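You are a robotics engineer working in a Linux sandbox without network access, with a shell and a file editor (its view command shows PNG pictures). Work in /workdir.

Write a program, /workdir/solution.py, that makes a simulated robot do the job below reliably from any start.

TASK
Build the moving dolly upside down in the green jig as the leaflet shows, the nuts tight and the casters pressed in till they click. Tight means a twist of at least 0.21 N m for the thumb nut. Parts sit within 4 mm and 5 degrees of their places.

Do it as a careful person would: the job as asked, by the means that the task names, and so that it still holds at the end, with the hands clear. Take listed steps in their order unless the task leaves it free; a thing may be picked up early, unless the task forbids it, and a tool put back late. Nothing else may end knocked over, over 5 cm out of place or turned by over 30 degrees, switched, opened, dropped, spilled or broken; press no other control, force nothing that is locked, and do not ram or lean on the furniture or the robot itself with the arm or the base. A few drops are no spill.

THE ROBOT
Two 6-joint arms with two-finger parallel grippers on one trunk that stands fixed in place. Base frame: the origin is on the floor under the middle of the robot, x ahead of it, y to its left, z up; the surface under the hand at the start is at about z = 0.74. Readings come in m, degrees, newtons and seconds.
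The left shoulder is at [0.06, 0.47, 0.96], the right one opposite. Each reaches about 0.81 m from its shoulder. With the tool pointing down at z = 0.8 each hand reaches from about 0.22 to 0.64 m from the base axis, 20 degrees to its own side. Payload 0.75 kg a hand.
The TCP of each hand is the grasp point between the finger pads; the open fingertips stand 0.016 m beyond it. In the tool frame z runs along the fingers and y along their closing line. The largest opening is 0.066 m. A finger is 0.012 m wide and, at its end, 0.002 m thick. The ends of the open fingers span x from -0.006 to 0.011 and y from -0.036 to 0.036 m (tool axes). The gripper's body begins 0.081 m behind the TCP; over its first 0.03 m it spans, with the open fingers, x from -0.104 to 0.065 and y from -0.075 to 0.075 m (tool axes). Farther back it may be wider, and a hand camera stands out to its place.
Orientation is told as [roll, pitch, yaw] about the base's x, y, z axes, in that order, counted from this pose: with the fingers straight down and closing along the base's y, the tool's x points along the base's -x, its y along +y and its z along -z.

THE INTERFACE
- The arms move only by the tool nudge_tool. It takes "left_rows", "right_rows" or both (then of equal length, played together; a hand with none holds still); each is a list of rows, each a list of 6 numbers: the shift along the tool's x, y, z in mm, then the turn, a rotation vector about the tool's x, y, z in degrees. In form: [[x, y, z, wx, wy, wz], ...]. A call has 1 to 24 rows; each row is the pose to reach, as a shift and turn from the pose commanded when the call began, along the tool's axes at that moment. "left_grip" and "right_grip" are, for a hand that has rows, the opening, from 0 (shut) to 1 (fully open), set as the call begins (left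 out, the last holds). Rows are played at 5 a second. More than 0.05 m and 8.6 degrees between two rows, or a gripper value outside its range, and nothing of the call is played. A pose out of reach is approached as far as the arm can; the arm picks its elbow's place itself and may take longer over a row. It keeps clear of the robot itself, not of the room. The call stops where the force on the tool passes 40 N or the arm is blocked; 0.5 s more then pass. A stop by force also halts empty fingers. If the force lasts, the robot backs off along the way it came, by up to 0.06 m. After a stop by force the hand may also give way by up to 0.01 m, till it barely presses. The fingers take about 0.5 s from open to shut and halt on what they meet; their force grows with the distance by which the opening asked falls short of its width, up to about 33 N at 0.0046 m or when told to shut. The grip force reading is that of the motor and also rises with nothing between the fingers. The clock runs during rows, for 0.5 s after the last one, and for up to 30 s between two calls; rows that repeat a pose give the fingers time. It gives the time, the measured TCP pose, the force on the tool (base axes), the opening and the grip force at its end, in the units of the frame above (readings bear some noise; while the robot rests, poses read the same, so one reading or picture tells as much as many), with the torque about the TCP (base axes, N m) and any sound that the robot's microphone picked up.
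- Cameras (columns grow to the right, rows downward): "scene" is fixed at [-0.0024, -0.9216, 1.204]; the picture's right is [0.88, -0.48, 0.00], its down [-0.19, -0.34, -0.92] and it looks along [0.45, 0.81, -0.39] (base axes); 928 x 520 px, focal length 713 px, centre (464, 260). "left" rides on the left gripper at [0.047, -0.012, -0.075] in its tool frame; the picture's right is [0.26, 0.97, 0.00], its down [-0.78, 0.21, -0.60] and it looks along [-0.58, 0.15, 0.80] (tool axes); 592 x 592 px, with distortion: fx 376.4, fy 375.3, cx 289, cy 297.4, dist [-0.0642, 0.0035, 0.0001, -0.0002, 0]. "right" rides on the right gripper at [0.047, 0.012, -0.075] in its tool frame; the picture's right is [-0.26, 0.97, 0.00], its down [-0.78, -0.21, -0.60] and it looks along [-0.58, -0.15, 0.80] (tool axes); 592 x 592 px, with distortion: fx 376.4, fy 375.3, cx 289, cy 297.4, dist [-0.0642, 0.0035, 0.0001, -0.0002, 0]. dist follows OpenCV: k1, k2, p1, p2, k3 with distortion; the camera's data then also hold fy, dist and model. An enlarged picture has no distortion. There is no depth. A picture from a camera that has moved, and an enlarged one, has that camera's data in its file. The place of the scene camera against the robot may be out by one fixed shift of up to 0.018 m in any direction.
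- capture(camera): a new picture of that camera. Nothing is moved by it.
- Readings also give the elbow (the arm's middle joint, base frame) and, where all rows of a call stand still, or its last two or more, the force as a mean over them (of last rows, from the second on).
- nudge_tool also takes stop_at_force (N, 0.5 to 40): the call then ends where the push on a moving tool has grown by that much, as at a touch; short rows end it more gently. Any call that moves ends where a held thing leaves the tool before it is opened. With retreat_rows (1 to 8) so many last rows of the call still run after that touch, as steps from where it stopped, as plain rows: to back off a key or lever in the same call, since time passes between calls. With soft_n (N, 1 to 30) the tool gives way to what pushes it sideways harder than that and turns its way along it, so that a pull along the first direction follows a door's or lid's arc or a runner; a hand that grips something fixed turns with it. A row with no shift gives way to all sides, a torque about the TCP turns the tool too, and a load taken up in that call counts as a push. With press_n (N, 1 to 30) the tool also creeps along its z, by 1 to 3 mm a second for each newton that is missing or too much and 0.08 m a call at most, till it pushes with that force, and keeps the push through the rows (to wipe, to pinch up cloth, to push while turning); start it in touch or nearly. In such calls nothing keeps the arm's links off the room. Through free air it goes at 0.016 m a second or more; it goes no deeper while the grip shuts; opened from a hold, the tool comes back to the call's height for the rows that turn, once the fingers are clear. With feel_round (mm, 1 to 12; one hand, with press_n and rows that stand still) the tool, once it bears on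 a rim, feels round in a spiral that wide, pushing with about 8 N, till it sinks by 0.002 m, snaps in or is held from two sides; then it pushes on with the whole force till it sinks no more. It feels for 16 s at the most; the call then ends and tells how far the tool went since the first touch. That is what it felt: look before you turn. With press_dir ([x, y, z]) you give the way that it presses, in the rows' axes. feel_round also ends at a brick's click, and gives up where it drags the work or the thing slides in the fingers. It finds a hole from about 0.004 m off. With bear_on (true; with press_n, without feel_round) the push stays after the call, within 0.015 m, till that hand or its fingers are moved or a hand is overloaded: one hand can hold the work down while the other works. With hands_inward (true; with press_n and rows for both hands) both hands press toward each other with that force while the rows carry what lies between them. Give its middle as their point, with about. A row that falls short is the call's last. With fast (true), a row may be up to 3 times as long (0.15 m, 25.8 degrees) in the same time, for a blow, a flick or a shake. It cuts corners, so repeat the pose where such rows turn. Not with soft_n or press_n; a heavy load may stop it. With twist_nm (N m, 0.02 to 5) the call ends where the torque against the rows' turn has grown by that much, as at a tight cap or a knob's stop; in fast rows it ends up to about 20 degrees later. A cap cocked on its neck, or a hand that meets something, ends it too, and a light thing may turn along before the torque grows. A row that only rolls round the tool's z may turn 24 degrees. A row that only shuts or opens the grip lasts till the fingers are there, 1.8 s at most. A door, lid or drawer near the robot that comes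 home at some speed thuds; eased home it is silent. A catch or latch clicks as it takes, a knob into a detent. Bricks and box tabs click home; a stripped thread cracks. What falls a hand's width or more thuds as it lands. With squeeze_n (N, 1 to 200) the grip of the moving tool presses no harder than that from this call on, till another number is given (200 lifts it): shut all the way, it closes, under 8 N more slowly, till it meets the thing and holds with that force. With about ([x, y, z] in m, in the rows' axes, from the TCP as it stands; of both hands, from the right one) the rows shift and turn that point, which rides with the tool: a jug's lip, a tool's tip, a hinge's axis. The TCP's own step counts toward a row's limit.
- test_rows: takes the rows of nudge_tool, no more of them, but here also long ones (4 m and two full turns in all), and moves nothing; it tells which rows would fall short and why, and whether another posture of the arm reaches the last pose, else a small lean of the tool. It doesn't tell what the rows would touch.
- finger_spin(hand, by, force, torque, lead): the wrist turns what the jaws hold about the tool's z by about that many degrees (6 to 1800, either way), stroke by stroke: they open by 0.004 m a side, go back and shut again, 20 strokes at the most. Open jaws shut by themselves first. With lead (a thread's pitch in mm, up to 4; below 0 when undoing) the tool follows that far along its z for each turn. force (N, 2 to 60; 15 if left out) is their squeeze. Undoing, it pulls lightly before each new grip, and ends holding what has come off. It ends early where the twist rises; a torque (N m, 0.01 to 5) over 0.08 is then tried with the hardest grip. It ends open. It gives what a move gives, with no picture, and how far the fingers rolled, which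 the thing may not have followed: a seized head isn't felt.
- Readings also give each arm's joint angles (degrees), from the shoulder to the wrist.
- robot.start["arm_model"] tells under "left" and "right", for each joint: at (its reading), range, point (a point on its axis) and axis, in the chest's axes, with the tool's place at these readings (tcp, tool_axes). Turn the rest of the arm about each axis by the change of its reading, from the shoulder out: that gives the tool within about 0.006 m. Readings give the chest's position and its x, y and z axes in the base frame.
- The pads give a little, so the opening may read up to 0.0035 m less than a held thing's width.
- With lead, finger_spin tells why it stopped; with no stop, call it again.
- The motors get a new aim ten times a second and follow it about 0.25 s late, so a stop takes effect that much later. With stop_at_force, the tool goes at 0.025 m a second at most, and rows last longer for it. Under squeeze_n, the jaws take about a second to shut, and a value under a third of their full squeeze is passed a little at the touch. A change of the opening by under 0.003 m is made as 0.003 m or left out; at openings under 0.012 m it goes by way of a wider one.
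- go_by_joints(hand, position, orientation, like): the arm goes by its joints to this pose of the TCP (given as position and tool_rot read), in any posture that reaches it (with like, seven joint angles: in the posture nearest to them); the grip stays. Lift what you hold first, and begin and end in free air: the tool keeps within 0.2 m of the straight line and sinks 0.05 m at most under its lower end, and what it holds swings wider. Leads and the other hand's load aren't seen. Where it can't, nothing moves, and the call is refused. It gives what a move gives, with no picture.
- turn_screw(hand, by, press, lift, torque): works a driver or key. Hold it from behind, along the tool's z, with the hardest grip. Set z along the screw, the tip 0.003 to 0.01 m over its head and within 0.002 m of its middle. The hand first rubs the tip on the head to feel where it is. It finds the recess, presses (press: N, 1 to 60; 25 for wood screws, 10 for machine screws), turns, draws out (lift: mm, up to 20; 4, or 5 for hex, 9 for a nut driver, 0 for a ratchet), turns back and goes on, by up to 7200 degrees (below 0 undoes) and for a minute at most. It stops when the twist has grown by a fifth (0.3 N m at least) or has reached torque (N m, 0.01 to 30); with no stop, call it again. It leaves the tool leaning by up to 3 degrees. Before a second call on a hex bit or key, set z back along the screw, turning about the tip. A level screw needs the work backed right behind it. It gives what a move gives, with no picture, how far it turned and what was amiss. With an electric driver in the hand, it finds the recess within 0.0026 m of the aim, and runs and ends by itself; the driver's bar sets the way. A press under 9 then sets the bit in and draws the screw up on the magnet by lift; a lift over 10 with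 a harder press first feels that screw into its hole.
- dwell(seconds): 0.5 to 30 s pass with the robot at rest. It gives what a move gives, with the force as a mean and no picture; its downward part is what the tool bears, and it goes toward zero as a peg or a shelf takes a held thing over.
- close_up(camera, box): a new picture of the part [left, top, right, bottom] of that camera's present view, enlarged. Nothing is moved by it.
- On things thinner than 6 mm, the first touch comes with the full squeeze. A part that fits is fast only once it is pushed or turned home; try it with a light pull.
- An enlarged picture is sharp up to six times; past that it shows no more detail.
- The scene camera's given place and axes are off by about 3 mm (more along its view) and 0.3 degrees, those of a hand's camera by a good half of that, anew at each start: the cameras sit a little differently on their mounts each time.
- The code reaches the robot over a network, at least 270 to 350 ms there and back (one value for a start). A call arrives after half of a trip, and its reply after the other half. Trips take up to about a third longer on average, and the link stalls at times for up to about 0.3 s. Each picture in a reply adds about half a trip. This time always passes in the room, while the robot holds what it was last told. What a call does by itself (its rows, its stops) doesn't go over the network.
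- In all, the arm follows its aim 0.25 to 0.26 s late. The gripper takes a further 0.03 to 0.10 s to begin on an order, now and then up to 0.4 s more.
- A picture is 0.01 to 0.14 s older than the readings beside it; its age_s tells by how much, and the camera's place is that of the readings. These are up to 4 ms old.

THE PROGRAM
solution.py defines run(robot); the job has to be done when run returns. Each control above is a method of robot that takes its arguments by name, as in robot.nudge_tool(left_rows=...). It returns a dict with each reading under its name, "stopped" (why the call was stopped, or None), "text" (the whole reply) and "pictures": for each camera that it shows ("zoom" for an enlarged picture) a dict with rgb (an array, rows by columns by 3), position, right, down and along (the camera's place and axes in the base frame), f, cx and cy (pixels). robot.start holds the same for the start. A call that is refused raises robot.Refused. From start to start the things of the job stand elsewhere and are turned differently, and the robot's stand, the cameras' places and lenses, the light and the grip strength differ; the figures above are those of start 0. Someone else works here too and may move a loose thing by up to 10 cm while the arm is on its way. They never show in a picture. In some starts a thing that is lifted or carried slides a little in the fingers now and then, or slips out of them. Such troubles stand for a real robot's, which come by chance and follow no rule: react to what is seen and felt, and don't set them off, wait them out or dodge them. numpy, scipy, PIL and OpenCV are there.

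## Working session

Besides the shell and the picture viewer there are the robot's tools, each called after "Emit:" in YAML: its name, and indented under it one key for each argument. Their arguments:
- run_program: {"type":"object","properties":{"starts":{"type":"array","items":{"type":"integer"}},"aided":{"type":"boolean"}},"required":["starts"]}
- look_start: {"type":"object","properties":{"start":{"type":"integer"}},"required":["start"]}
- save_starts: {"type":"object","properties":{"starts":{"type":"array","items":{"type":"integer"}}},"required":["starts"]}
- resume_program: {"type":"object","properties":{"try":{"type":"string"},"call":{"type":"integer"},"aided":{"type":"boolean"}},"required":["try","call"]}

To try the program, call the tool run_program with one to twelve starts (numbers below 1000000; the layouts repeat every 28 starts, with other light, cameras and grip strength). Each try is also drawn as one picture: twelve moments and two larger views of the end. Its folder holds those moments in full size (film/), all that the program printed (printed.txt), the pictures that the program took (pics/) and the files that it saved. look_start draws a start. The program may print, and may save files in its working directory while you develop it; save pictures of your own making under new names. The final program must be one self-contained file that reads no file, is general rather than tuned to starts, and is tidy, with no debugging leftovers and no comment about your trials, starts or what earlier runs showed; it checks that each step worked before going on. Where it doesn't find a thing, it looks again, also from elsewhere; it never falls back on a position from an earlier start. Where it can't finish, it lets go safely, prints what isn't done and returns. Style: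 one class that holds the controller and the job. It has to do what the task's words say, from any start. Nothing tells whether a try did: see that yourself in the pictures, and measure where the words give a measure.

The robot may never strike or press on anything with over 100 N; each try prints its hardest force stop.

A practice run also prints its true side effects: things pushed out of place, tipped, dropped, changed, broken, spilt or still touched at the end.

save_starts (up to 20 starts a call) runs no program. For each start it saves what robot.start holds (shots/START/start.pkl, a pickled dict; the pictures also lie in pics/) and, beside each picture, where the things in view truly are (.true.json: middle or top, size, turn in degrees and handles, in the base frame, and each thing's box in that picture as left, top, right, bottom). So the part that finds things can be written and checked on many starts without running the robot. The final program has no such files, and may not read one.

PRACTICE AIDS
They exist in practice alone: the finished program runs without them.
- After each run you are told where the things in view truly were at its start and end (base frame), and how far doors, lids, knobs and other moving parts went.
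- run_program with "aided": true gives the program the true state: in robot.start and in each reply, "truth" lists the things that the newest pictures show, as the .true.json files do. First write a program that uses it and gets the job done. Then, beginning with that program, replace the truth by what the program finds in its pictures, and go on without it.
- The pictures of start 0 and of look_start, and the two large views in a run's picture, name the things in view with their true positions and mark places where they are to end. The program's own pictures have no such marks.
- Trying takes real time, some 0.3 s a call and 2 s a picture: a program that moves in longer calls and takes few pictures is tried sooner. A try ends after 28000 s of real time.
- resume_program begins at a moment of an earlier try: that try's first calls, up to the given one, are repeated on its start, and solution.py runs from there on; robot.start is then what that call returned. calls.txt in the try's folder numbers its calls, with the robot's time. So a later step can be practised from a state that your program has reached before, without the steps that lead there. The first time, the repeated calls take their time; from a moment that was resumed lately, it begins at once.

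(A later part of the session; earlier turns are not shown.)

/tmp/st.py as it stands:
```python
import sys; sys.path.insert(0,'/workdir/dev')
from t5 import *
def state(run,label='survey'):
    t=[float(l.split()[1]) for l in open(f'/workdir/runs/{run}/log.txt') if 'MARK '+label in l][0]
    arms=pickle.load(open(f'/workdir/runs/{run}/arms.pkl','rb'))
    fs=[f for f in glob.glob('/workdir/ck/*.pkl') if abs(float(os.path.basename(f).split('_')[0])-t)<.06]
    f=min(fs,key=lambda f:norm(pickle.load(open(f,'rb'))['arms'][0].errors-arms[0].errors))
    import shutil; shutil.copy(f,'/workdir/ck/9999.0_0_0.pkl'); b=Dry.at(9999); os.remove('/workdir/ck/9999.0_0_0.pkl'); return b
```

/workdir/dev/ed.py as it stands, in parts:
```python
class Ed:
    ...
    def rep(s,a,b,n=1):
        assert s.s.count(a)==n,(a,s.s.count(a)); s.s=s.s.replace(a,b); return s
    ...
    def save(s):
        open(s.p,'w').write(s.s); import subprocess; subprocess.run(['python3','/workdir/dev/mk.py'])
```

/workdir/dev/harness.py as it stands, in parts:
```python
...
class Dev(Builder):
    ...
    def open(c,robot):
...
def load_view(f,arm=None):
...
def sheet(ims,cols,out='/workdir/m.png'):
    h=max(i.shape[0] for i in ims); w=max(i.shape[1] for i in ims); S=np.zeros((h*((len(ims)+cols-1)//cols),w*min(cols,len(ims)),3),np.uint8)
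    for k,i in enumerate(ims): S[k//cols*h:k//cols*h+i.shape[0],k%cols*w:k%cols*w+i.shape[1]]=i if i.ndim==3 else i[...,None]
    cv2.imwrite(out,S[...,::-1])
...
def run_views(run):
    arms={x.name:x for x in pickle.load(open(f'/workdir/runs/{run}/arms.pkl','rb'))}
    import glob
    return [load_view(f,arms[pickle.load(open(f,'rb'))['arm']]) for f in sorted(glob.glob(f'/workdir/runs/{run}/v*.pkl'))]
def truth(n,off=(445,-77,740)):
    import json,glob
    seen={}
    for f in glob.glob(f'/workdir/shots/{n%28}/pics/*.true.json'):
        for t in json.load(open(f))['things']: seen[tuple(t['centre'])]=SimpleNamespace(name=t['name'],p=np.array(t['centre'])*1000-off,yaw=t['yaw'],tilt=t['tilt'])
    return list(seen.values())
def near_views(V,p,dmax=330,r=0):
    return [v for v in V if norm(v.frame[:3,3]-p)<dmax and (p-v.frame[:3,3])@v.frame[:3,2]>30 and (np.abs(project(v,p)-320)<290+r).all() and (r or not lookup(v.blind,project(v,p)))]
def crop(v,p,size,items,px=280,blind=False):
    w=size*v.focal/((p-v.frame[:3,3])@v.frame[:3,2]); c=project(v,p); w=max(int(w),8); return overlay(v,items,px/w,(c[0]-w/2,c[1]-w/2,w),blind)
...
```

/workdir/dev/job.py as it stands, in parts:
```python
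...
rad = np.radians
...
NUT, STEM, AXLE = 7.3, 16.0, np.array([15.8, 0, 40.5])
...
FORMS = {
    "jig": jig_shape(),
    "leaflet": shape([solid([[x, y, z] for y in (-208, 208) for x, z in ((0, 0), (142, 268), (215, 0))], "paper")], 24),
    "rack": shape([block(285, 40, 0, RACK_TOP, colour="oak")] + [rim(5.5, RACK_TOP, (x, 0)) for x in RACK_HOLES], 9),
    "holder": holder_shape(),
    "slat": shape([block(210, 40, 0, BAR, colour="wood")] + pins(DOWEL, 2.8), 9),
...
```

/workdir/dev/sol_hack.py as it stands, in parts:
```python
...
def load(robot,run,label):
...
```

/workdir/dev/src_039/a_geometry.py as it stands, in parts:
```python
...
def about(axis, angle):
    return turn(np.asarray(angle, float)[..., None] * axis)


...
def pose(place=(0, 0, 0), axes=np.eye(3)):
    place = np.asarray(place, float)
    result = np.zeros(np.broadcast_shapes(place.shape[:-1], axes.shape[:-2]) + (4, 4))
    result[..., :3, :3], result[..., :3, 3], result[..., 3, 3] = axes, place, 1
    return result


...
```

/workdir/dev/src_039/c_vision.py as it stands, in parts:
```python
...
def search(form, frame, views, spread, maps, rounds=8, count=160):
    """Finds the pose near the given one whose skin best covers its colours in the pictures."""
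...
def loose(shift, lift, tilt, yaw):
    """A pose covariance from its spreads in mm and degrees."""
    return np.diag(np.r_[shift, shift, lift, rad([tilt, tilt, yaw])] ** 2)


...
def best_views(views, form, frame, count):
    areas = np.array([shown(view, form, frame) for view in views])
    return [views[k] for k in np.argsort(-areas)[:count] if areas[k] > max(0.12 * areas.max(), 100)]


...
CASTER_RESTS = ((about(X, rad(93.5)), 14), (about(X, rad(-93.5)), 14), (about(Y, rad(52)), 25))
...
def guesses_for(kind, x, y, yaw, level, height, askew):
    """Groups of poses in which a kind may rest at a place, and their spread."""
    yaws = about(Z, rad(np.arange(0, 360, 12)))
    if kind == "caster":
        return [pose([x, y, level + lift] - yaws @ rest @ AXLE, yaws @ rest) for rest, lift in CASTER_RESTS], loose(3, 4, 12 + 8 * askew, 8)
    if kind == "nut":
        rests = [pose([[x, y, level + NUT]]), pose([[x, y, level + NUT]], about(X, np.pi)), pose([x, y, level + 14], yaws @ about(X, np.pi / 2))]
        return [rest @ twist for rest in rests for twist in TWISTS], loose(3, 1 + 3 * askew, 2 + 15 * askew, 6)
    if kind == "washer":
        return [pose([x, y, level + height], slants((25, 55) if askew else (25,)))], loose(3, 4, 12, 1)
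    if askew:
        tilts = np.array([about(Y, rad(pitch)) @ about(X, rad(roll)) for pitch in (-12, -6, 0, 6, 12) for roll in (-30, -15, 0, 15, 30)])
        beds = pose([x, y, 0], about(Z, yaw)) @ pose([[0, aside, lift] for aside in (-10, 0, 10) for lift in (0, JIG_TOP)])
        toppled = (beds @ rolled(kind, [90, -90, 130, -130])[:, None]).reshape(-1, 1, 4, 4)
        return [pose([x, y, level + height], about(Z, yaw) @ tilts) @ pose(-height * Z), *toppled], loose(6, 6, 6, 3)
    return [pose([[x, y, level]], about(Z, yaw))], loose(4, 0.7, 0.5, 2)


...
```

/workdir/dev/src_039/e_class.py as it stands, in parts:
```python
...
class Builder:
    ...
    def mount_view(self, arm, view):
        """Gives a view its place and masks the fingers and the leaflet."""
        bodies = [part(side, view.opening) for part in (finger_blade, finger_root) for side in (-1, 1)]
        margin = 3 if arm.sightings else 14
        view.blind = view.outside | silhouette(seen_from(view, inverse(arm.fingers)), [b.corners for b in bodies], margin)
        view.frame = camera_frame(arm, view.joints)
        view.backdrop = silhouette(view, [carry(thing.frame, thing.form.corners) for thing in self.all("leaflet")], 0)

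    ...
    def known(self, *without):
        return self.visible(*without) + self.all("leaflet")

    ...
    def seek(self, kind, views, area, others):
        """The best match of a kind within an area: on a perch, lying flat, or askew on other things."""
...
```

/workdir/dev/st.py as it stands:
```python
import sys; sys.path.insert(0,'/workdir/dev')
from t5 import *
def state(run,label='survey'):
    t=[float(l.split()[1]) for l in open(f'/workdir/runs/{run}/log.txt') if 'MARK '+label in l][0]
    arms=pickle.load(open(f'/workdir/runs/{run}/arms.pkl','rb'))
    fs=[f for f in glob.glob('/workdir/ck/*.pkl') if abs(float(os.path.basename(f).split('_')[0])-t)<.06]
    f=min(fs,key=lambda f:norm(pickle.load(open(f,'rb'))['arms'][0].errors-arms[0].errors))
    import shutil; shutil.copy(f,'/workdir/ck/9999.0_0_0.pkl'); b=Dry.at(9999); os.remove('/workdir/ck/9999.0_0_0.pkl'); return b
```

```bash
cd /workdir; cat > dev/t14.py <<'E'
import re,glob,sys
for f in sorted(glob.glob('/workdir/runs/03[2-9]*/log.txt')):
    for l in open(f):
        m=re.search(r'(near|seek|refit) (board|rail|slat) ([\d.]+) (?:\d+ )?<(\S+) (\S+) (\S+) \| (\S+) (\S+) (\S+)>',l)
        if m:
            q,x,y,z,a,b,c=map(float,m.groups()[2:])
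            if q>0.42 and z<2.5 and 1.8<abs(a)<20: print(f.split('/')[-2],l.strip()[:110])
E
python3 dev/t14.py; W=150 dev/lg 039_start26 | awk '{ if ($2+0<560) print }' | grep -v -E "follow|jig |refit|held|over|offset|tap" | tail -50
```

```text
032_start1 276  600.8 c67 near board 0.55 <27.1 295.9 -0.9 | -3.4 0.1 0.4>
033_start7 350  722.4 c104 near board 0.78 <91.3 295.6 -0.7 | 2.1 0.1 -0.0>
033_start7 433  876.5 c117 near rail 0.68 <32.5 376.5 -1.8 | -3.2 0.1 179.7>
034_start24 605 1227.4 c147 near slat 0.45 <-68.2 -318.6 -2.3 | 3.9 0.3 0.1>
034_start24 790 1599.0 c182 near slat 0.52 <-29.1 -321.6 -3.1 | -2.2 0.0 0.0>
035_start34 200  456.6 c70 near rail 0.54 <9.7 413.1 -2.6 | 2.4 -1.0 15.0>
035_start34 222  516.4 c83 near board 0.72 <29.2 306.6 -1.7 | -2.0 0.0 177.2>
035_start34 239  561.1 c92 near board 0.75 <28.6 304.5 -0.9 | 5.0 0.1 177.3>
035_start34 256  606.9 c101 near rail 0.69 <9.5 409.7 -0.6 | -1.9 0.6 15.2>
035_start34 288  686.3 c116 near board 0.75 <29.5 306.4 -1.2 | -2.1 0.1 177.2>
035_start34 305  731.0 c125 near board 0.78 <29.1 304.5 -1.2 | 5.1 -0.7 177.3>
035_start34 321  772.2 c133 near board 0.69 <-8.1 213.0 -1.1 | 3.4 -0.0 174.9>
039_start26 217  546.3 c125 near slat 0.55 <164.2 43.4 1.0 | -1.9 -1.0 95.5>
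039_start26 238  604.9 c150 refit slat 0.59 291 <165.8 45.3 0.4 | -1.9 -1.3 96.2> [1.6 1.9 -0.6 | 0.32 0.01 0.66]
039_start27 294  662.7 c107 near board 0.69 <17.3 208.2 -0.5 | -5.7 0.4 0.2>
039_start27 595 1266.1 c172 near board 0.68 <17.1 208.2 -0.0 | -5.8 0.3 0.1>
039_start27 1113 2238.4 c286 near board 0.71 <17.2 208.7 -0.7 | -4.9 0.2 0.2>
039_start27 1631 3213.0 c402 near board 0.62 <17.4 207.8 -0.2 | -7.1 0.6 0.2>
039_start45 288  771.8 c226 refit rail 0.53 340 <-4.6 -222.3 -0.8 | -3.9 -0.5 -0.1> [9.6 -1.2 -1.1 | -3.83 -0.60 0.18]
20 47s fingers 0.69 <0.4 -2.3 -1.1 | -0.0 -0.0 -0.0>
56 124s fingers 0.70 <-0.8 -0.5 -0.5 | -0.0 -0.0 -0.0>
66 139s leaflet <225.6 55.6 0.2 | 0.1 0.7 -1.4> 0.75
66 139s board <-19.5 235.4 -0.6 | 0.1 0.0 0.8> 0.82
66 139s board <13.7 304.1 -0.8 | 0.5 0.0 -0.0> 0.69
66 139s rack <4.1 -320.3 0.2 | -0.4 -0.1 0.0> 0.64
66 139s rail <-67.4 -221.0 0.2 | 0.4 0.1 174.0> 0.66
66 139s rail <174.1 382.6 -1.1 | -0.3 -0.2 176.1> 0.60
66 139s slat <172.7 24.4 -0.6 | -0.3 0.1 95.2> 0.65
66 139s holder <3.4 -414.9 0.3 | -0.2 -0.1 0.1> 0.33
66 139s caster <-142.1 -60.8 16.4 | 93.1 -0.3 173.1> 0.65
66 139s caster <-37.9 -363.3 12.5 | -52.9 20.1 -143.5> 0.60
66 139s caster <-162.4 -395.8 15.4 | 92.2 1.1 2.5> 0.58
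66 139s nut <165.0 -158.7 7.4 | 0.0 -0.2 18.1> 0.67
66 139s nut <225.0 -256.7 7.0 | 0.4 -0.4 -4.1> 0.66
66 139s nut <138.3 -221.8 7.4 | 0.3 -0.1 6.1> 0.64
66 139s nut <156.7 -361.0 6.4 | 0.8 0.2 -2.9> 0.63
66 139s washer <94.0 -415.8 15.7 | -0.8 1.2 -0.0> 0.78
66 139s washer <-85.8 -415.0 16.7 | -1.7 1.1 -0.0> 0.76
66 139s washer <50.1 -421.4 12.1 | 6.9 17.2 2.5> 0.74
66 139s washer <-11.6 -420.1 13.1 | 6.9 19.2 2.6> 0.73
66 139s seek caster 0.26 <218.5 206.4 95.2 | 169.8 -12.1 12.1>
66 139s caster <218.5 206.4 95.2 | 169.8 -12.1 12.1> 0.26
73 185s near caster 0.26 <215.4 207.0 91.2 | 167.3 -11.2 6.6>
73 185s seek caster 0.27 <238.0 257.0 19.9 | 13.0 47.4 -84.8>
80 216s near board 0.47 <14.6 303.8 0.8 | -0.1 0.2 0.0>
80 216s near caster 0.18 <217.9 208.0 96.4 | 171.3 -14.2 8.0>
80 216s near caster 0.26 <237.3 257.8 26.6 | 13.2 42.0 -87.7>
80 216s seek caster 0.20 <236.8 202.3 11.0 | -3.3 36.6 87.1>
88 241s near caster 0.25 <212.6 206.6 89.3 | -156.6 51.0 -139.8>
88 241s seek caster 0.31 <236.6 164.8 11.1 | -20.6 40.9 74.6>
96 271s near slat 0.72 <171.5 22.9 -1.3 | -0.0 0.4 95.2>
96 271s near caster 0.21 <220.4 206.2 93.2 | 171.6 -10.2 12.2>
96 271s near caster 0.24 <238.4 164.8 10.4 | -24.8 39.4 75.7>
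96 271s seek caster 0.33 <230.7 79.4 21.1 | -35.6 54.0 59.4>
124 333s seek caster 0.18 <102.3 -266.6 62.7 | 3.0 71.8 -107.3>
152 392s seek caster 0.23 <-140.7 -46.5 16.1 | -0.2 35.1 105.3>
180 451s seek caster 0.21 <256.8 133.0 58.5 | 49.2 44.2 -98.9>
208 511s seek caster 0.28 <227.5 -63.0 21.4 | -49.7 54.8 44.3>
217 546s near slat 0.55 <164.2 43.4 1.0 | -1.9 -1.0 95.5>
217 546s near caster 0.21 <230.0 -61.5 21.5 | -32.0 56.9 63.1>
217 546s seek caster 0.23 <229.1 -20.5 25.9 | 21.4 59.7 -73.2>
217 546s seek caster 0.21 <-130.5 -471.5 15.5 | -88.9 -18.3 38.2>
217 546s MARK survey call 217
217 546s plans 0.00 0.00 False 0
217 546s fetch rail right <-3.0 0.0 23.0 | 180.0 0.0 -0.0> 56.00 <0.0 -100.0 12.0 | 0.0 0.0 0.0>
```

```bash
cd /workdir; W=150 dev/lg 039_start26 "seek|TROUBLE|DONE|MARK" | tail -42; cd dev; python3 -c "
from harness import *
for t in truth(26):
    if 'caster' in t.name or 'board' in t.name or 'rail' in t.name: print(t.name,t.p,t.yaw,t.tilt)
"
```

```text
66 139s seek caster 0.26 <218.5 206.4 95.2 | 169.8 -12.1 12.1>
73 185s seek caster 0.27 <238.0 257.0 19.9 | 13.0 47.4 -84.8>
80 216s seek caster 0.20 <236.8 202.3 11.0 | -3.3 36.6 87.1>
88 241s seek caster 0.31 <236.6 164.8 11.1 | -20.6 40.9 74.6>
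96 271s seek caster 0.33 <230.7 79.4 21.1 | -35.6 54.0 59.4>
124 333s seek caster 0.18 <102.3 -266.6 62.7 | 3.0 71.8 -107.3>
152 392s seek caster 0.23 <-140.7 -46.5 16.1 | -0.2 35.1 105.3>
180 451s seek caster 0.21 <256.8 133.0 58.5 | 49.2 44.2 -98.9>
208 511s seek caster 0.28 <227.5 -63.0 21.4 | -49.7 54.8 44.3>
217 546s seek caster 0.23 <229.1 -20.5 25.9 | 21.4 59.7 -73.2>
217 546s seek caster 0.21 <-130.5 -471.5 15.5 | -88.9 -18.3 38.2>
217 546s MARK survey call 217
236 599s DONE rail
282 684s DONE slat
304 724s DONE rail
313 743s MARK lay_bars call 313
352 829s DONE board
386 902s DONE board
395 920s MARK lay_boards call 395
435 998s DONE washer
454 1034s DONE washer
473 1068s DONE washer
492 1102s DONE washer
492 1102s MARK lay_washers call 492
511 1149s TROUBLE the left arm was stopped: stopped in row 21 (left hand): the force on the tool passed its limit at 40 N (the readings are from after
586 1406s DONE nut
639 1548s DONE nut
687 1680s DONE nut
739 1811s DONE nut
750 1839s MARK screw_nuts call 750
818 1993s DONE caster
844 2045s DONE caster
889 2143s DONE caster
916 2189s seek caster 0.52 <97.6 -216.9 16.8 | 160.2 -78.8 148.6>
985 2367s DONE caster
995 2392s MARK press_casters call 995
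```

```bash
cd /workdir/dev; cat > t15.py <<'E'
from harness import *
V=run_views('039_start26')
p=np.array([100,-230,20.])
vs=near_views([v for v in V if v.n<217],p,420)
print([v.n for v in vs])
sheet([crop(v,p,200,[],300) for v in vs[:12]],4)
E
python3 t15.py; W=150 ./lg 039_start26 | awk '$1>=889 && $1<=935' | grep -v follow
```

```text
[9, 11, 24, 32, 36, 38, 99, 101, 111, 113, 127, 129, 141, 155, 169, 183, 185, 195, 197]
889 2143s refit caster 0.57 273 <77.5 -143.0 51.9 | 0.4 0.2 -89.7> [-0.0 -0.3 0.4 | 0.30 -0.58 0.38]
889 2143s offset 0.54 808 [0.1 -0.2 0.3 | -0.12 0.01 -0.04]
889 2143s laid caster [0.7 -0.5 0.2 | 0.36 -0.41 0.36]
889 2143s DONE caster
916 2189s seek caster 0.52 <97.6 -216.9 16.8 | 160.2 -78.8 148.6>
923 2219s near caster 0.52 <96.9 -216.9 17.0 | 165.5 -79.5 143.4>
923 2219s plans inf 13.85 False 0
923 2219s fetch caster right <8.7 -8.4 -11.6 | 0.0 72.0 136.0> 9.20 <-109.2 -272.0 16.5 | -93.5 0.0 30.0>
926 2232s refit caster 0.53 310 <97.0 -216.4 16.6 | 160.9 -79.3 148.3> [0.1 0.5 -0.4 | 0.55 -0.70 0.45]
930 2240s closed 8.90 32.30 [-1.1 0.6 0.4 | 0.17 0.00 0.10]
932 2243s held caster 8.90 0.50 77 <95.4 -216.3 43.3 | 163.2 -79.4 145.2> [0.7 -0.2 -0.1 | 0.01 0.15 -0.77]
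932 2243s bring 0.22 <-109.2 -272.0 16.5 | -93.5 0.0 30.0>
```

View /workdir/m.png

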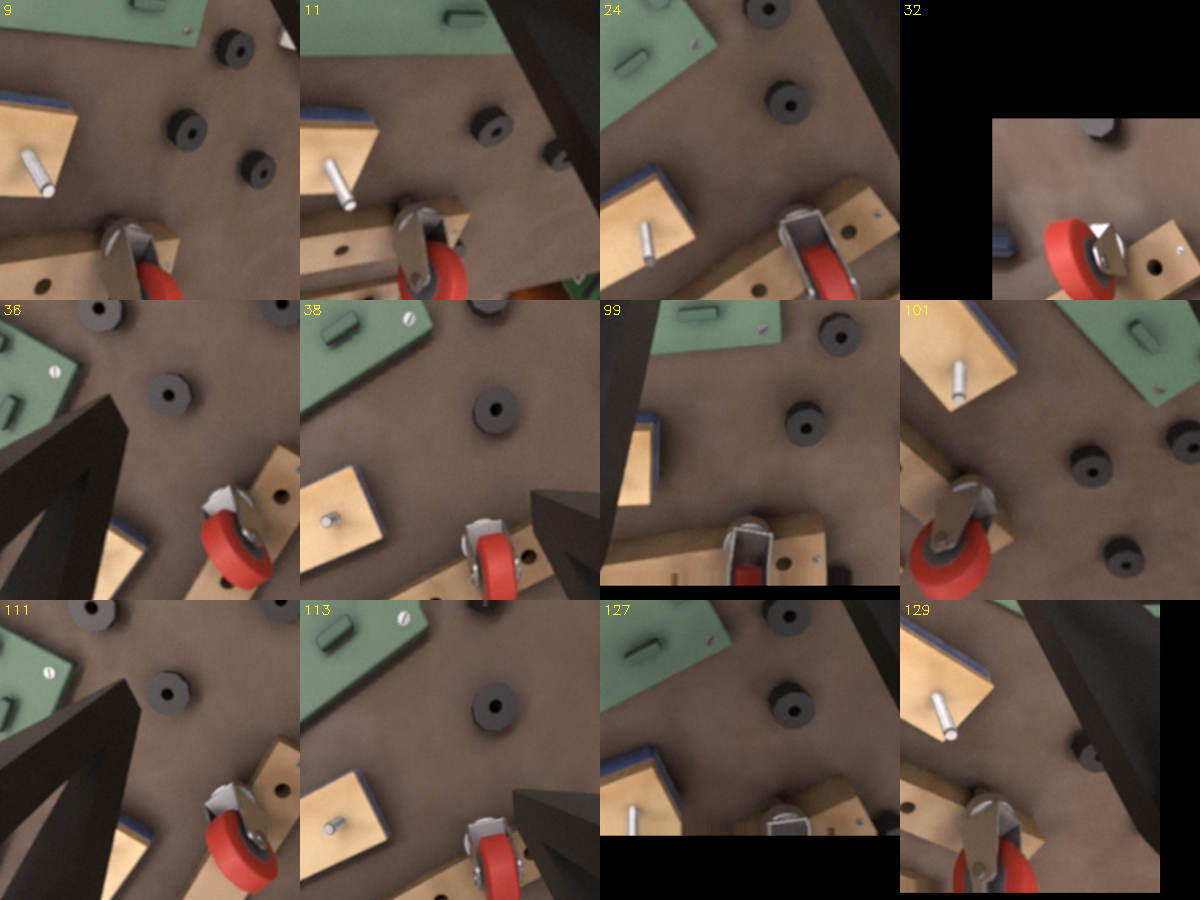

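```bash
cd /workdir/dev; cat > t15.py <<'E'
from harness import *
V=run_views('039_start26')
p=np.array([90,-320,40.])
vs=near_views([v for v in V if v.n<217],p,380)
print([v.n for v in vs])
sheet([crop(v,p,140,[],300) for v in vs[:12]],4)
E
python3 t15.py; cat t10.py; ls ../shots
```

```text
[30, 32, 36, 38, 105, 107, 111, 113, 129, 133, 135, 139, 157, 161, 163, 167, 185, 189, 195, 197]
import sys; sys.path.insert(0,'/workdir/dev')
from st import *
b=state('035_start34')
def nearest(b,kind,p): return min(b.all(kind),key=lambda t:norm(t.frame[:2,3]-p))
r=nearest(b,'rail',[-45,-236]); r.frame=r.home=pose([0,-100,12])
nearest(b,'caster',[-82,-160]).frame=P('40.7 -320.9 19.7 | 0.4 0.7 0.6')
s=b.all('slat')[0]; s.score=0
arms={a.name:a for a in b.arms}
def V(run,ns):
    out=[]
    for n in ns:
        f=f'/workdir/runs/{run}/v{n:04d}.pkl'; v=load_view(f,arms[pickle.load(open(f,'rb'))['arm']]); b.mount_view(arms[v.arm],v); out.append(v)
    return out
ims=[]
allv=sorted(int(f[-8:-4]) for f in glob.glob('/workdir/runs/035_start34/v*.pkl'))
for run,ns,c,rad_ in (('036_start34',[72,74,76],[-13,-114],260),('036_start34',[95,97,99],[154,-5],130),('035_start34',[n for n in allv if 130<n<=138],[-7,-124],260),('035_start34',[n for n in allv if 130<n<=152],[-7,-124],260),('035_start34',[n for n in allv if 159<n<=186],[0,0],2600)):
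    vs=V(run,ns); t0=time.time()
    f=b.seek('slat',vs,b.area&(norm(PLAN-c,axis=2)<rad_),b.known(s)); print(run,ns,round(f.score,2),fmt(f.frame),round(time.time()-t0,1))
    for v in best_views(vs,FORMS['slat'],f.frame,2): ims.append(crop(v,f.frame[:3,3],260,[(FORMS['slat'],f.frame)],300))
sheet(ims,4)
0
1
10
11
12
13
2
3
4
5
6
7
8
9
```

View /workdir/m.png

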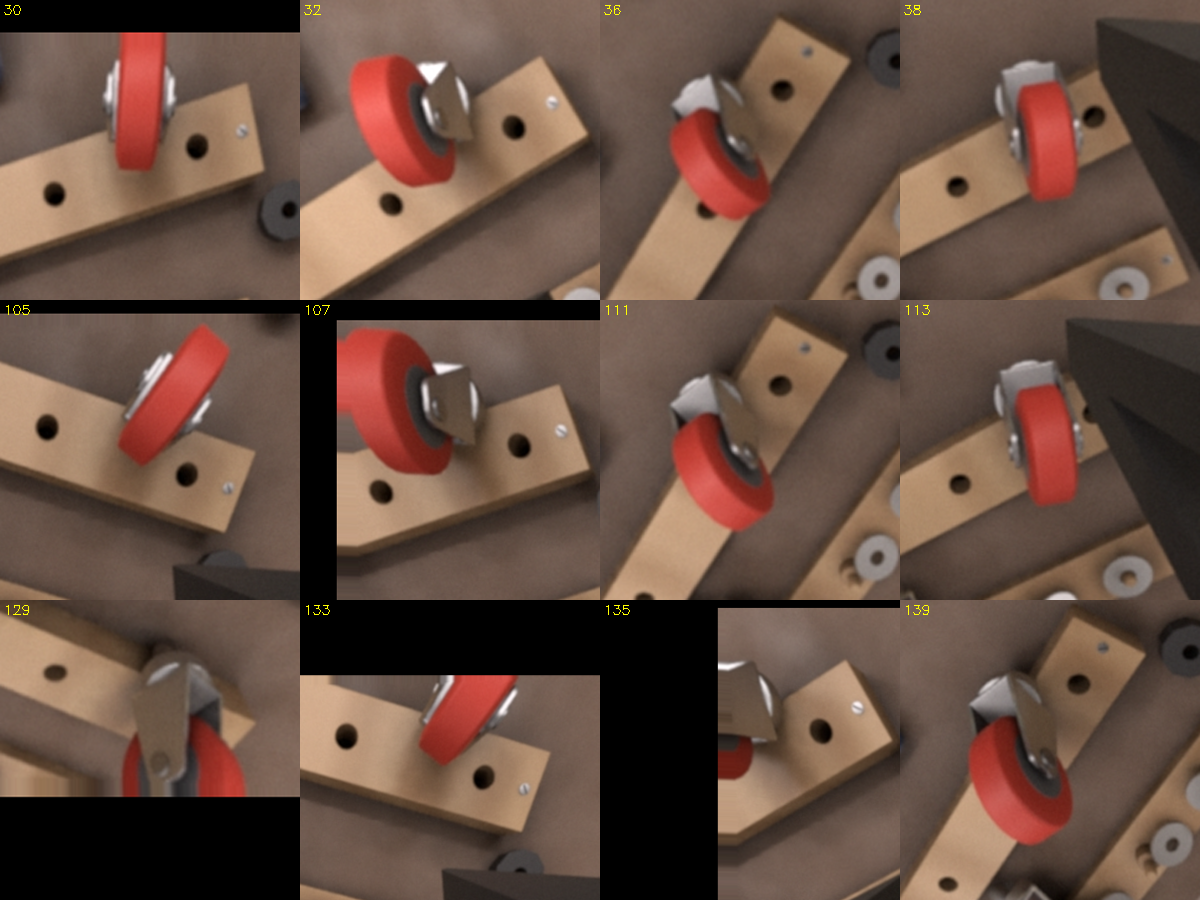

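```bash
cd /workdir/dev; cat ed.py; cat > e1.py <<'E'
from ed import Ed
Ed('c_vision.py').rep('''        return [pose([x, y, level + lift] - yaws @ rest @ AXLE, yaws @ rest) for rest, lift in CASTER_RESTS], loose(3, 4, 12 + 8 * askew, 8)
''','''        rests = CASTER_RESTS + ((about(Y, rad(12)), STEM + AXLE[2] - level),) * askew
        groups = [pose([x, y, level + lift] - yaws @ rest @ AXLE, yaws @ rest) for rest, lift in rests]
        return groups, loose(3, 4, 12 + 8 * askew, 8)
''').save()
E
PYTHONPATH=. python3 e1.py; python3 mk.py; cat > t15.py <<'E'
import sys; sys.path.insert(0,'/workdir/dev')
from st import *
run='039_start26'
b=state(run)
arms={a.name:a for a in b.arms}
def V(run,ns):
    out=[]
    for n in ns:
        f=f'/workdir/runs/{run}/v{n:04d}.pkl'; v=load_view(f,arms[pickle.load(open(f,'rb'))['arm']]); b.mount_view(arms[v.arm],v); out.append(v)
    return out
allv=sorted(int(f[-8:-4]) for f in glob.glob(f'/workdir/runs/{run}/v*.pkl'))
ims=[]
for ns in ([n for n in allv if n<=66],[n for n in allv if 96<n<=124]):
    vs=V(run,ns); t0=time.time()
    f=b.seek('caster',vs,b.area,b.known()); print(round(f.score,2),fmt(f.frame),round(time.time()-t0,1))
    for v in best_views(vs,FORMS['caster'],f.frame,4): ims.append(crop(v,f.frame[:3,3]+20*Z,140,[(FORMS['caster'],f.frame)],300))
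sheet(ims,4)
E
python3 t15.py
```

```text
class Ed:
    def __init__(s,f): s.p='/workdir/dev/src/'+f; s.s=open(s.p).read()
    def rep(s,a,b,n=1):
        assert s.s.count(a)==n,(a,s.s.count(a)); s.s=s.s.replace(a,b); return s
    def between(s,a,b,new):
        i=s.s.index(a); j=s.s.index(b,i) if b else len(s.s); s.s=s.s[:i]+new+s.s[j:]; return s
    def save(s):
        open(s.p,'w').write(s.s); import subprocess; subprocess.run(['python3','/workdir/dev/mk.py'])
  0 c25 seek caster 0.47 <92.6 -294.2 18.9 | 0.7 -2.0 -110.0>
0.47 <92.6 -294.2 18.9 | 0.7 -2.0 -110.0> 23.1
  0 c39 seek caster 0.47 <92.9 -294.6 19.5 | 0.9 -2.4 -110.2>
0.47 <92.9 -294.6 19.5 | 0.9 -2.4 -110.2> 13.1
```

View /workdir/m.png

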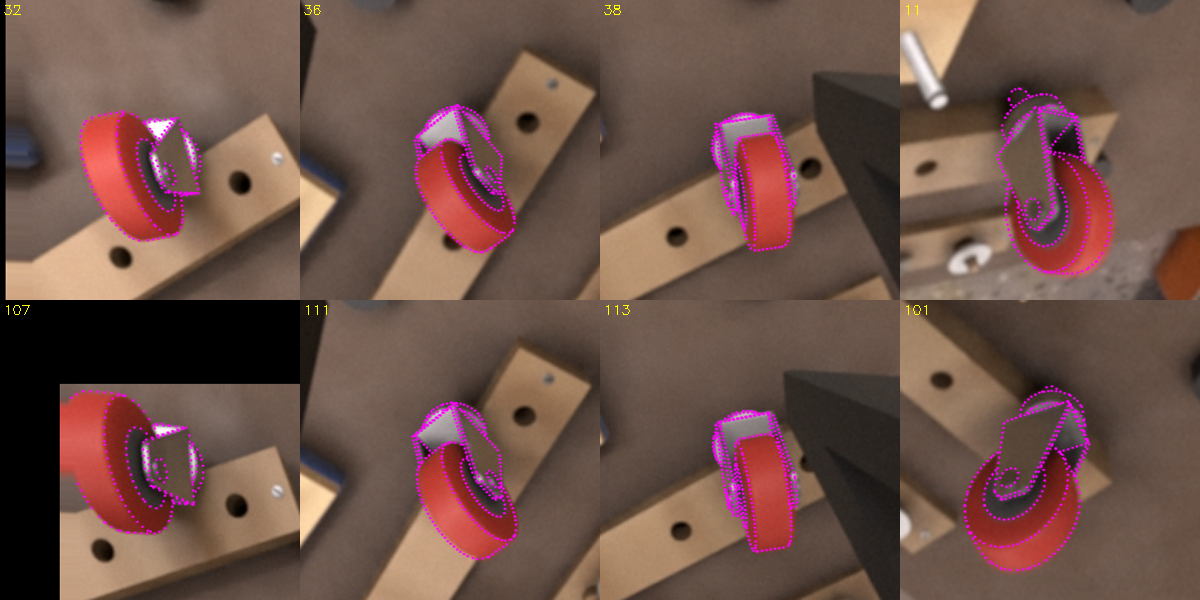

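```bash
cd /workdir/dev; cat src/a_geometry.py | sed -n 1,100p; cat t12.py; for r in 26 30 41 44 40 28; do echo $r; W=150 ./lg 039_start$r "sweep|TROUBLE|DONE nut"; done
```

```text
"""Builds the moving dolly upside down in its jig, with two arms and their hand cameras.

Lengths are millimetres and angles radians. The work frame has its origin on the table under
the middle of the jig, x along the rails, y along the long boards and z up.
"""
from contextlib import suppress
from types import SimpleNamespace

import cv2
import numpy as np
from scipy.spatial import ConvexHull
from scipy.spatial.transform import Rotation

cv2.setNumThreads(1)
inverse = np.linalg.inv
norm = np.linalg.norm
rad = np.radians
X, Y, Z = np.eye(3)


# ---------------------------------------------------------------- poses

def turn(vector):
    """Rotation matrices from rotation vectors."""
    vector = np.array(vector, float)
    return Rotation.from_rotvec(vector.reshape(-1, 3)).as_matrix().reshape(vector.shape + (3,))


def about(axis, angle):
    return turn(np.asarray(angle, float)[..., None] * axis)


def turn_vector(matrix):
    matrix = np.array(matrix)
    return Rotation.from_matrix(matrix.reshape(-1, 3, 3)).as_rotvec().reshape(matrix.shape[:-1])


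def swing(a, b):
    """The shortest rotation that takes the unit vector a to b."""
    axis = np.cross(a, b)
    sine = norm(axis, axis=-1, keepdims=True)
    return turn(axis / np.maximum(sine, 1e-9) * np.arctan2(sine, (a * b).sum(-1, keepdims=True)))


def unit(vector):
    return vector / np.maximum(norm(vector, axis=-1, keepdims=True), 1e-9)


def pose(place=(0, 0, 0), axes=np.eye(3)):
    place = np.asarray(place, float)
    result = np.zeros(np.broadcast_shapes(place.shape[:-1], axes.shape[:-2]) + (4, 4))
    result[..., :3, :3], result[..., :3, 3], result[..., 3, 3] = axes, place, 1
    return result


def carry(frame, points):
    """Points (n by 3) of one or many frames, in the frames' parent."""
    return points @ np.swapaxes(frame[..., :3, :3], -1, -2) + frame[..., None, :3, 3]


def spot(frame, point):
    return frame[..., :3, :3] @ np.asarray(point, float) + frame[..., :3, 3]


def shifted(frame, shift):
    return pose(frame[..., :3, 3] + shift, frame[..., :3, :3])


def moved(frame, step):
    """The frame shifted by step[:3] and turned by step[3:] about its own origin."""
    return pose(frame[..., :3, 3] + step[..., :3], turn(step[..., 3:]) @ frame[..., :3, :3])


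def step_to(goal, frame):
    """The step that moves the frame onto the goal."""
    turned = turn_vector(goal[..., :3, :3] @ np.swapaxes(frame[..., :3, :3], -1, -2))
    return np.concatenate([goal[..., :3, 3] - frame[..., :3, 3], turned], -1)


def slopes(function, at, steps):
    """Numerical derivative of a vector function."""
    value = function(at)
    return np.stack([(function(at + d) - value) / d.sum() for d in np.diag(steps)], -1)


# ---------------------------------------------------------------- shapes

def solid(corners, colour=None):
    """A convex body: its planes, its triangles and its edges with the normals on both sides."""
    corners = np.asarray(corners, float)
    hull = ConvexHull(corners)
    normals, edges = hull.equations[:, :3], []
    for face, (triangle, neighbours) in enumerate(zip(hull.simplices, hull.neighbors)):
        for opposite, other in enumerate(neighbours):
            bend = normals[face] @ normals[other]
            if other > face and bend < 0.9995:
                ends = corners[np.delete(triangle, opposite)].ravel()
                edges.append(np.r_[ends, normals[face], normals[other], bend < 0.75])
    return SimpleNamespace(corners=corners, planes=np.unique(hull.equations.round(5), axis=0),
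                           triangles=corners[hull.simplices], normals=normals,
import sys,pickle,numpy as np
np.set_printoptions(precision=1,suppress=True,linewidth=200)
def show(run,a,b,arm='left'):
    print(run)
    for n,c,k,r in pickle.load(open(f'/workdir/runs/{run}/calls.pkl','rb')):
        if a<=n<=b and c!='capture':
            print(n,c[:5],len(k.get(arm+'_rows',[])),'grip',k.get(arm+'_grip') and round(k.get(arm+'_grip'),2),'F',np.array(r[arm+'_ft_force']),'T',np.round(np.array(r[arm+'_ft_torque'])*10,1),'q',np.array(r[arm+'_joint angles'])[[0,1,3,4,5,6]],'p',np.array(r[arm+'_position'])*1000,'w %.1f'%(r[arm+'_width']*1000),(r['stopped'] or '')[:20])
if __name__=='__main__':
    show(sys.argv[1],int(sys.argv[2]),int(sys.argv[3]),*sys.argv[4:])
26
508 1137s sweep left <1.5 0.0 12.5 | 180.0 -30.0 180.0> [-340. -468.]
511 1149s TROUBLE the left arm was stopped: stopped in row 21 (left hand): the force on the tool passed its limit at 40 N (the readings are from after
520 1174s sweep left <1.5 0.0 12.5 | 180.0 -35.0 180.0> [-340. -468.]
586 1406s DONE nut
603 1443s sweep right <-0.0 0.0 12.5 | 180.0 0.0 180.0> [-140. -456.]
639 1548s DONE nut
656 1581s sweep right <-0.0 0.0 12.5 | 180.0 0.0 180.0> [-164. -480.]
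687 1680s DONE nut
704 1713s sweep right <-0.0 0.0 12.5 | 180.0 0.0 180.0> [-152. -468.]
739 1811s DONE nut
30
348 661s sweep left <1.5 0.0 12.5 | 180.0 -40.0 180.0> [-344. -460.]
356 686s TROUBLE the nut is not on its stud
366 712s sweep left <1.5 0.0 12.5 | 180.0 -35.0 180.0> [-348. -460.]
462 975s DONE nut
479 1009s sweep right <-0.0 0.0 12.5 | 180.0 0.0 180.0> [-136. -452.]
510 1101s DONE nut
527 1134s sweep right <-0.0 0.0 12.5 | 180.0 0.0 180.0> [-164. -480.]
562 1232s DONE nut
578 1262s sweep right <-0.0 0.0 12.5 | 180.0 0.0 180.0> [-152. -468.]
611 1354s DONE nut
41
221 461s TROUBLE the board is not where it was
378 769s sweep left <1.5 0.0 12.5 | 180.0 -35.0 180.0> [-340. -468.]
405 867s TROUBLE the nut is not on its stud
415 894s sweep left <1.5 0.0 12.5 | 180.0 -40.0 180.0> [-340. -468.]
460 1039s TROUBLE the nut is not on its stud
482 1093s TROUBLE the left arm was stopped: stopped in row 5 (left hand): the force on the tool passed its limit at 40 N (the readings are from after 
486 1101s TROUBLE the left arm was stopped: stopped in row 8 (left hand): the arm was blocked; the commanded pose is now the measured one
511 1149s sweep left <1.5 0.0 12.5 | 180.0 -35.0 180.0> [-340. -468.]
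524 1170s TROUBLE the nut does not run down tight
551 1259s sweep left <1.5 0.0 12.5 | 180.0 -40.0 180.0> [-340. -468.]
565 1287s TROUBLE the nut does not run down tight
593 1350s sweep left <1.5 0.0 12.5 | 180.0 -35.0 180.0> [-340. -468.]
601 1365s TROUBLE the nut is not on its stud
612 1394s sweep left <1.5 0.0 12.5 | 180.0 -40.0 180.0> [-340. -468.]
621 1420s TROUBLE the nut is not on its stud
665 1507s TROUBLE the left arm was stopped: stopped in row 3 (left hand): the arm was blocked; the commanded pose is now the measured one
44
106 239s TROUBLE the right arm was stopped: stopped in row 5 (right hand): the held thing left the tool; the commanded pose is now the measured one
362 748s sweep left <1.5 0.0 12.5 | 180.0 -30.0 180.0> [-340. -468.]
369 767s TROUBLE the nut is not on its stud
419 881s sweep left <1.5 0.0 12.5 | 180.0 -30.0 180.0> [-340. -468.]
427 893s TROUBLE the left arm was stopped: stopped in row 4 (left hand): the force on the tool passed its limit at 40 N (the readings are from after t
430 897s TROUBLE the left arm was stopped: stopped in row 5 (left hand): the force on the tool passed its limit at 40 N (the readings are from after t
441 925s sweep left <1.5 0.0 12.5 | 180.0 -35.0 180.0> [-340. -468.]
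525 1187s DONE nut
546 1231s sweep right <-0.0 0.0 12.5 | 180.0 0.0 180.0> [-140. -456.]
579 1327s DONE nut
599 1365s sweep right <-0.0 0.0 12.5 | 180.0 0.0 180.0> [-168. -484.]
630 1455s DONE nut
647 1489s sweep right <-0.0 0.0 12.5 | 180.0 0.0 180.0> [-156. -472.]
685 1599s DONE nut
40
386 765s sweep left <1.5 0.0 12.5 | 180.0 -40.0 180.0> [-344. -460.]
472 1027s TROUBLE the left arm was stopped: stopped in row 11 (left hand): the force on the tool passed its limit at 52 N (the readings are from after
483 1054s sweep left <1.5 0.0 12.5 | 180.0 -35.0 180.0> [-348. -460.]
498 1083s DONE nut
515 1121s sweep right <-0.0 0.0 12.5 | 180.0 0.0 180.0> [-136. -452.]
549 1221s DONE nut
567 1260s sweep right <-0.0 0.0 12.5 | 180.0 0.0 180.0> [-164. -480.]
605 1368s DONE nut
622 1407s sweep right <-0.0 0.0 12.5 | 180.0 0.0 180.0> [-152. -468.]
660 1516s DONE nut
28
379 752s sweep left <1.5 0.0 12.5 | 180.0 -35.0 180.0> [-340. -464.]
452 983s DONE nut
469 1019s sweep right <-0.0 0.0 12.5 | 180.0 0.0 180.0> [-136. -452.]
501 1115s DONE nut
519 1153s sweep right <-0.0 0.0 12.5 | 180.0 0.0 180.0> [-164. -480.]
556 1258s DONE nut
572 1290s sweep right <-0.0 0.0 12.5 | 180.0 0.0 180.0> [-152. -468.]
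608 1391s DONE nut
```

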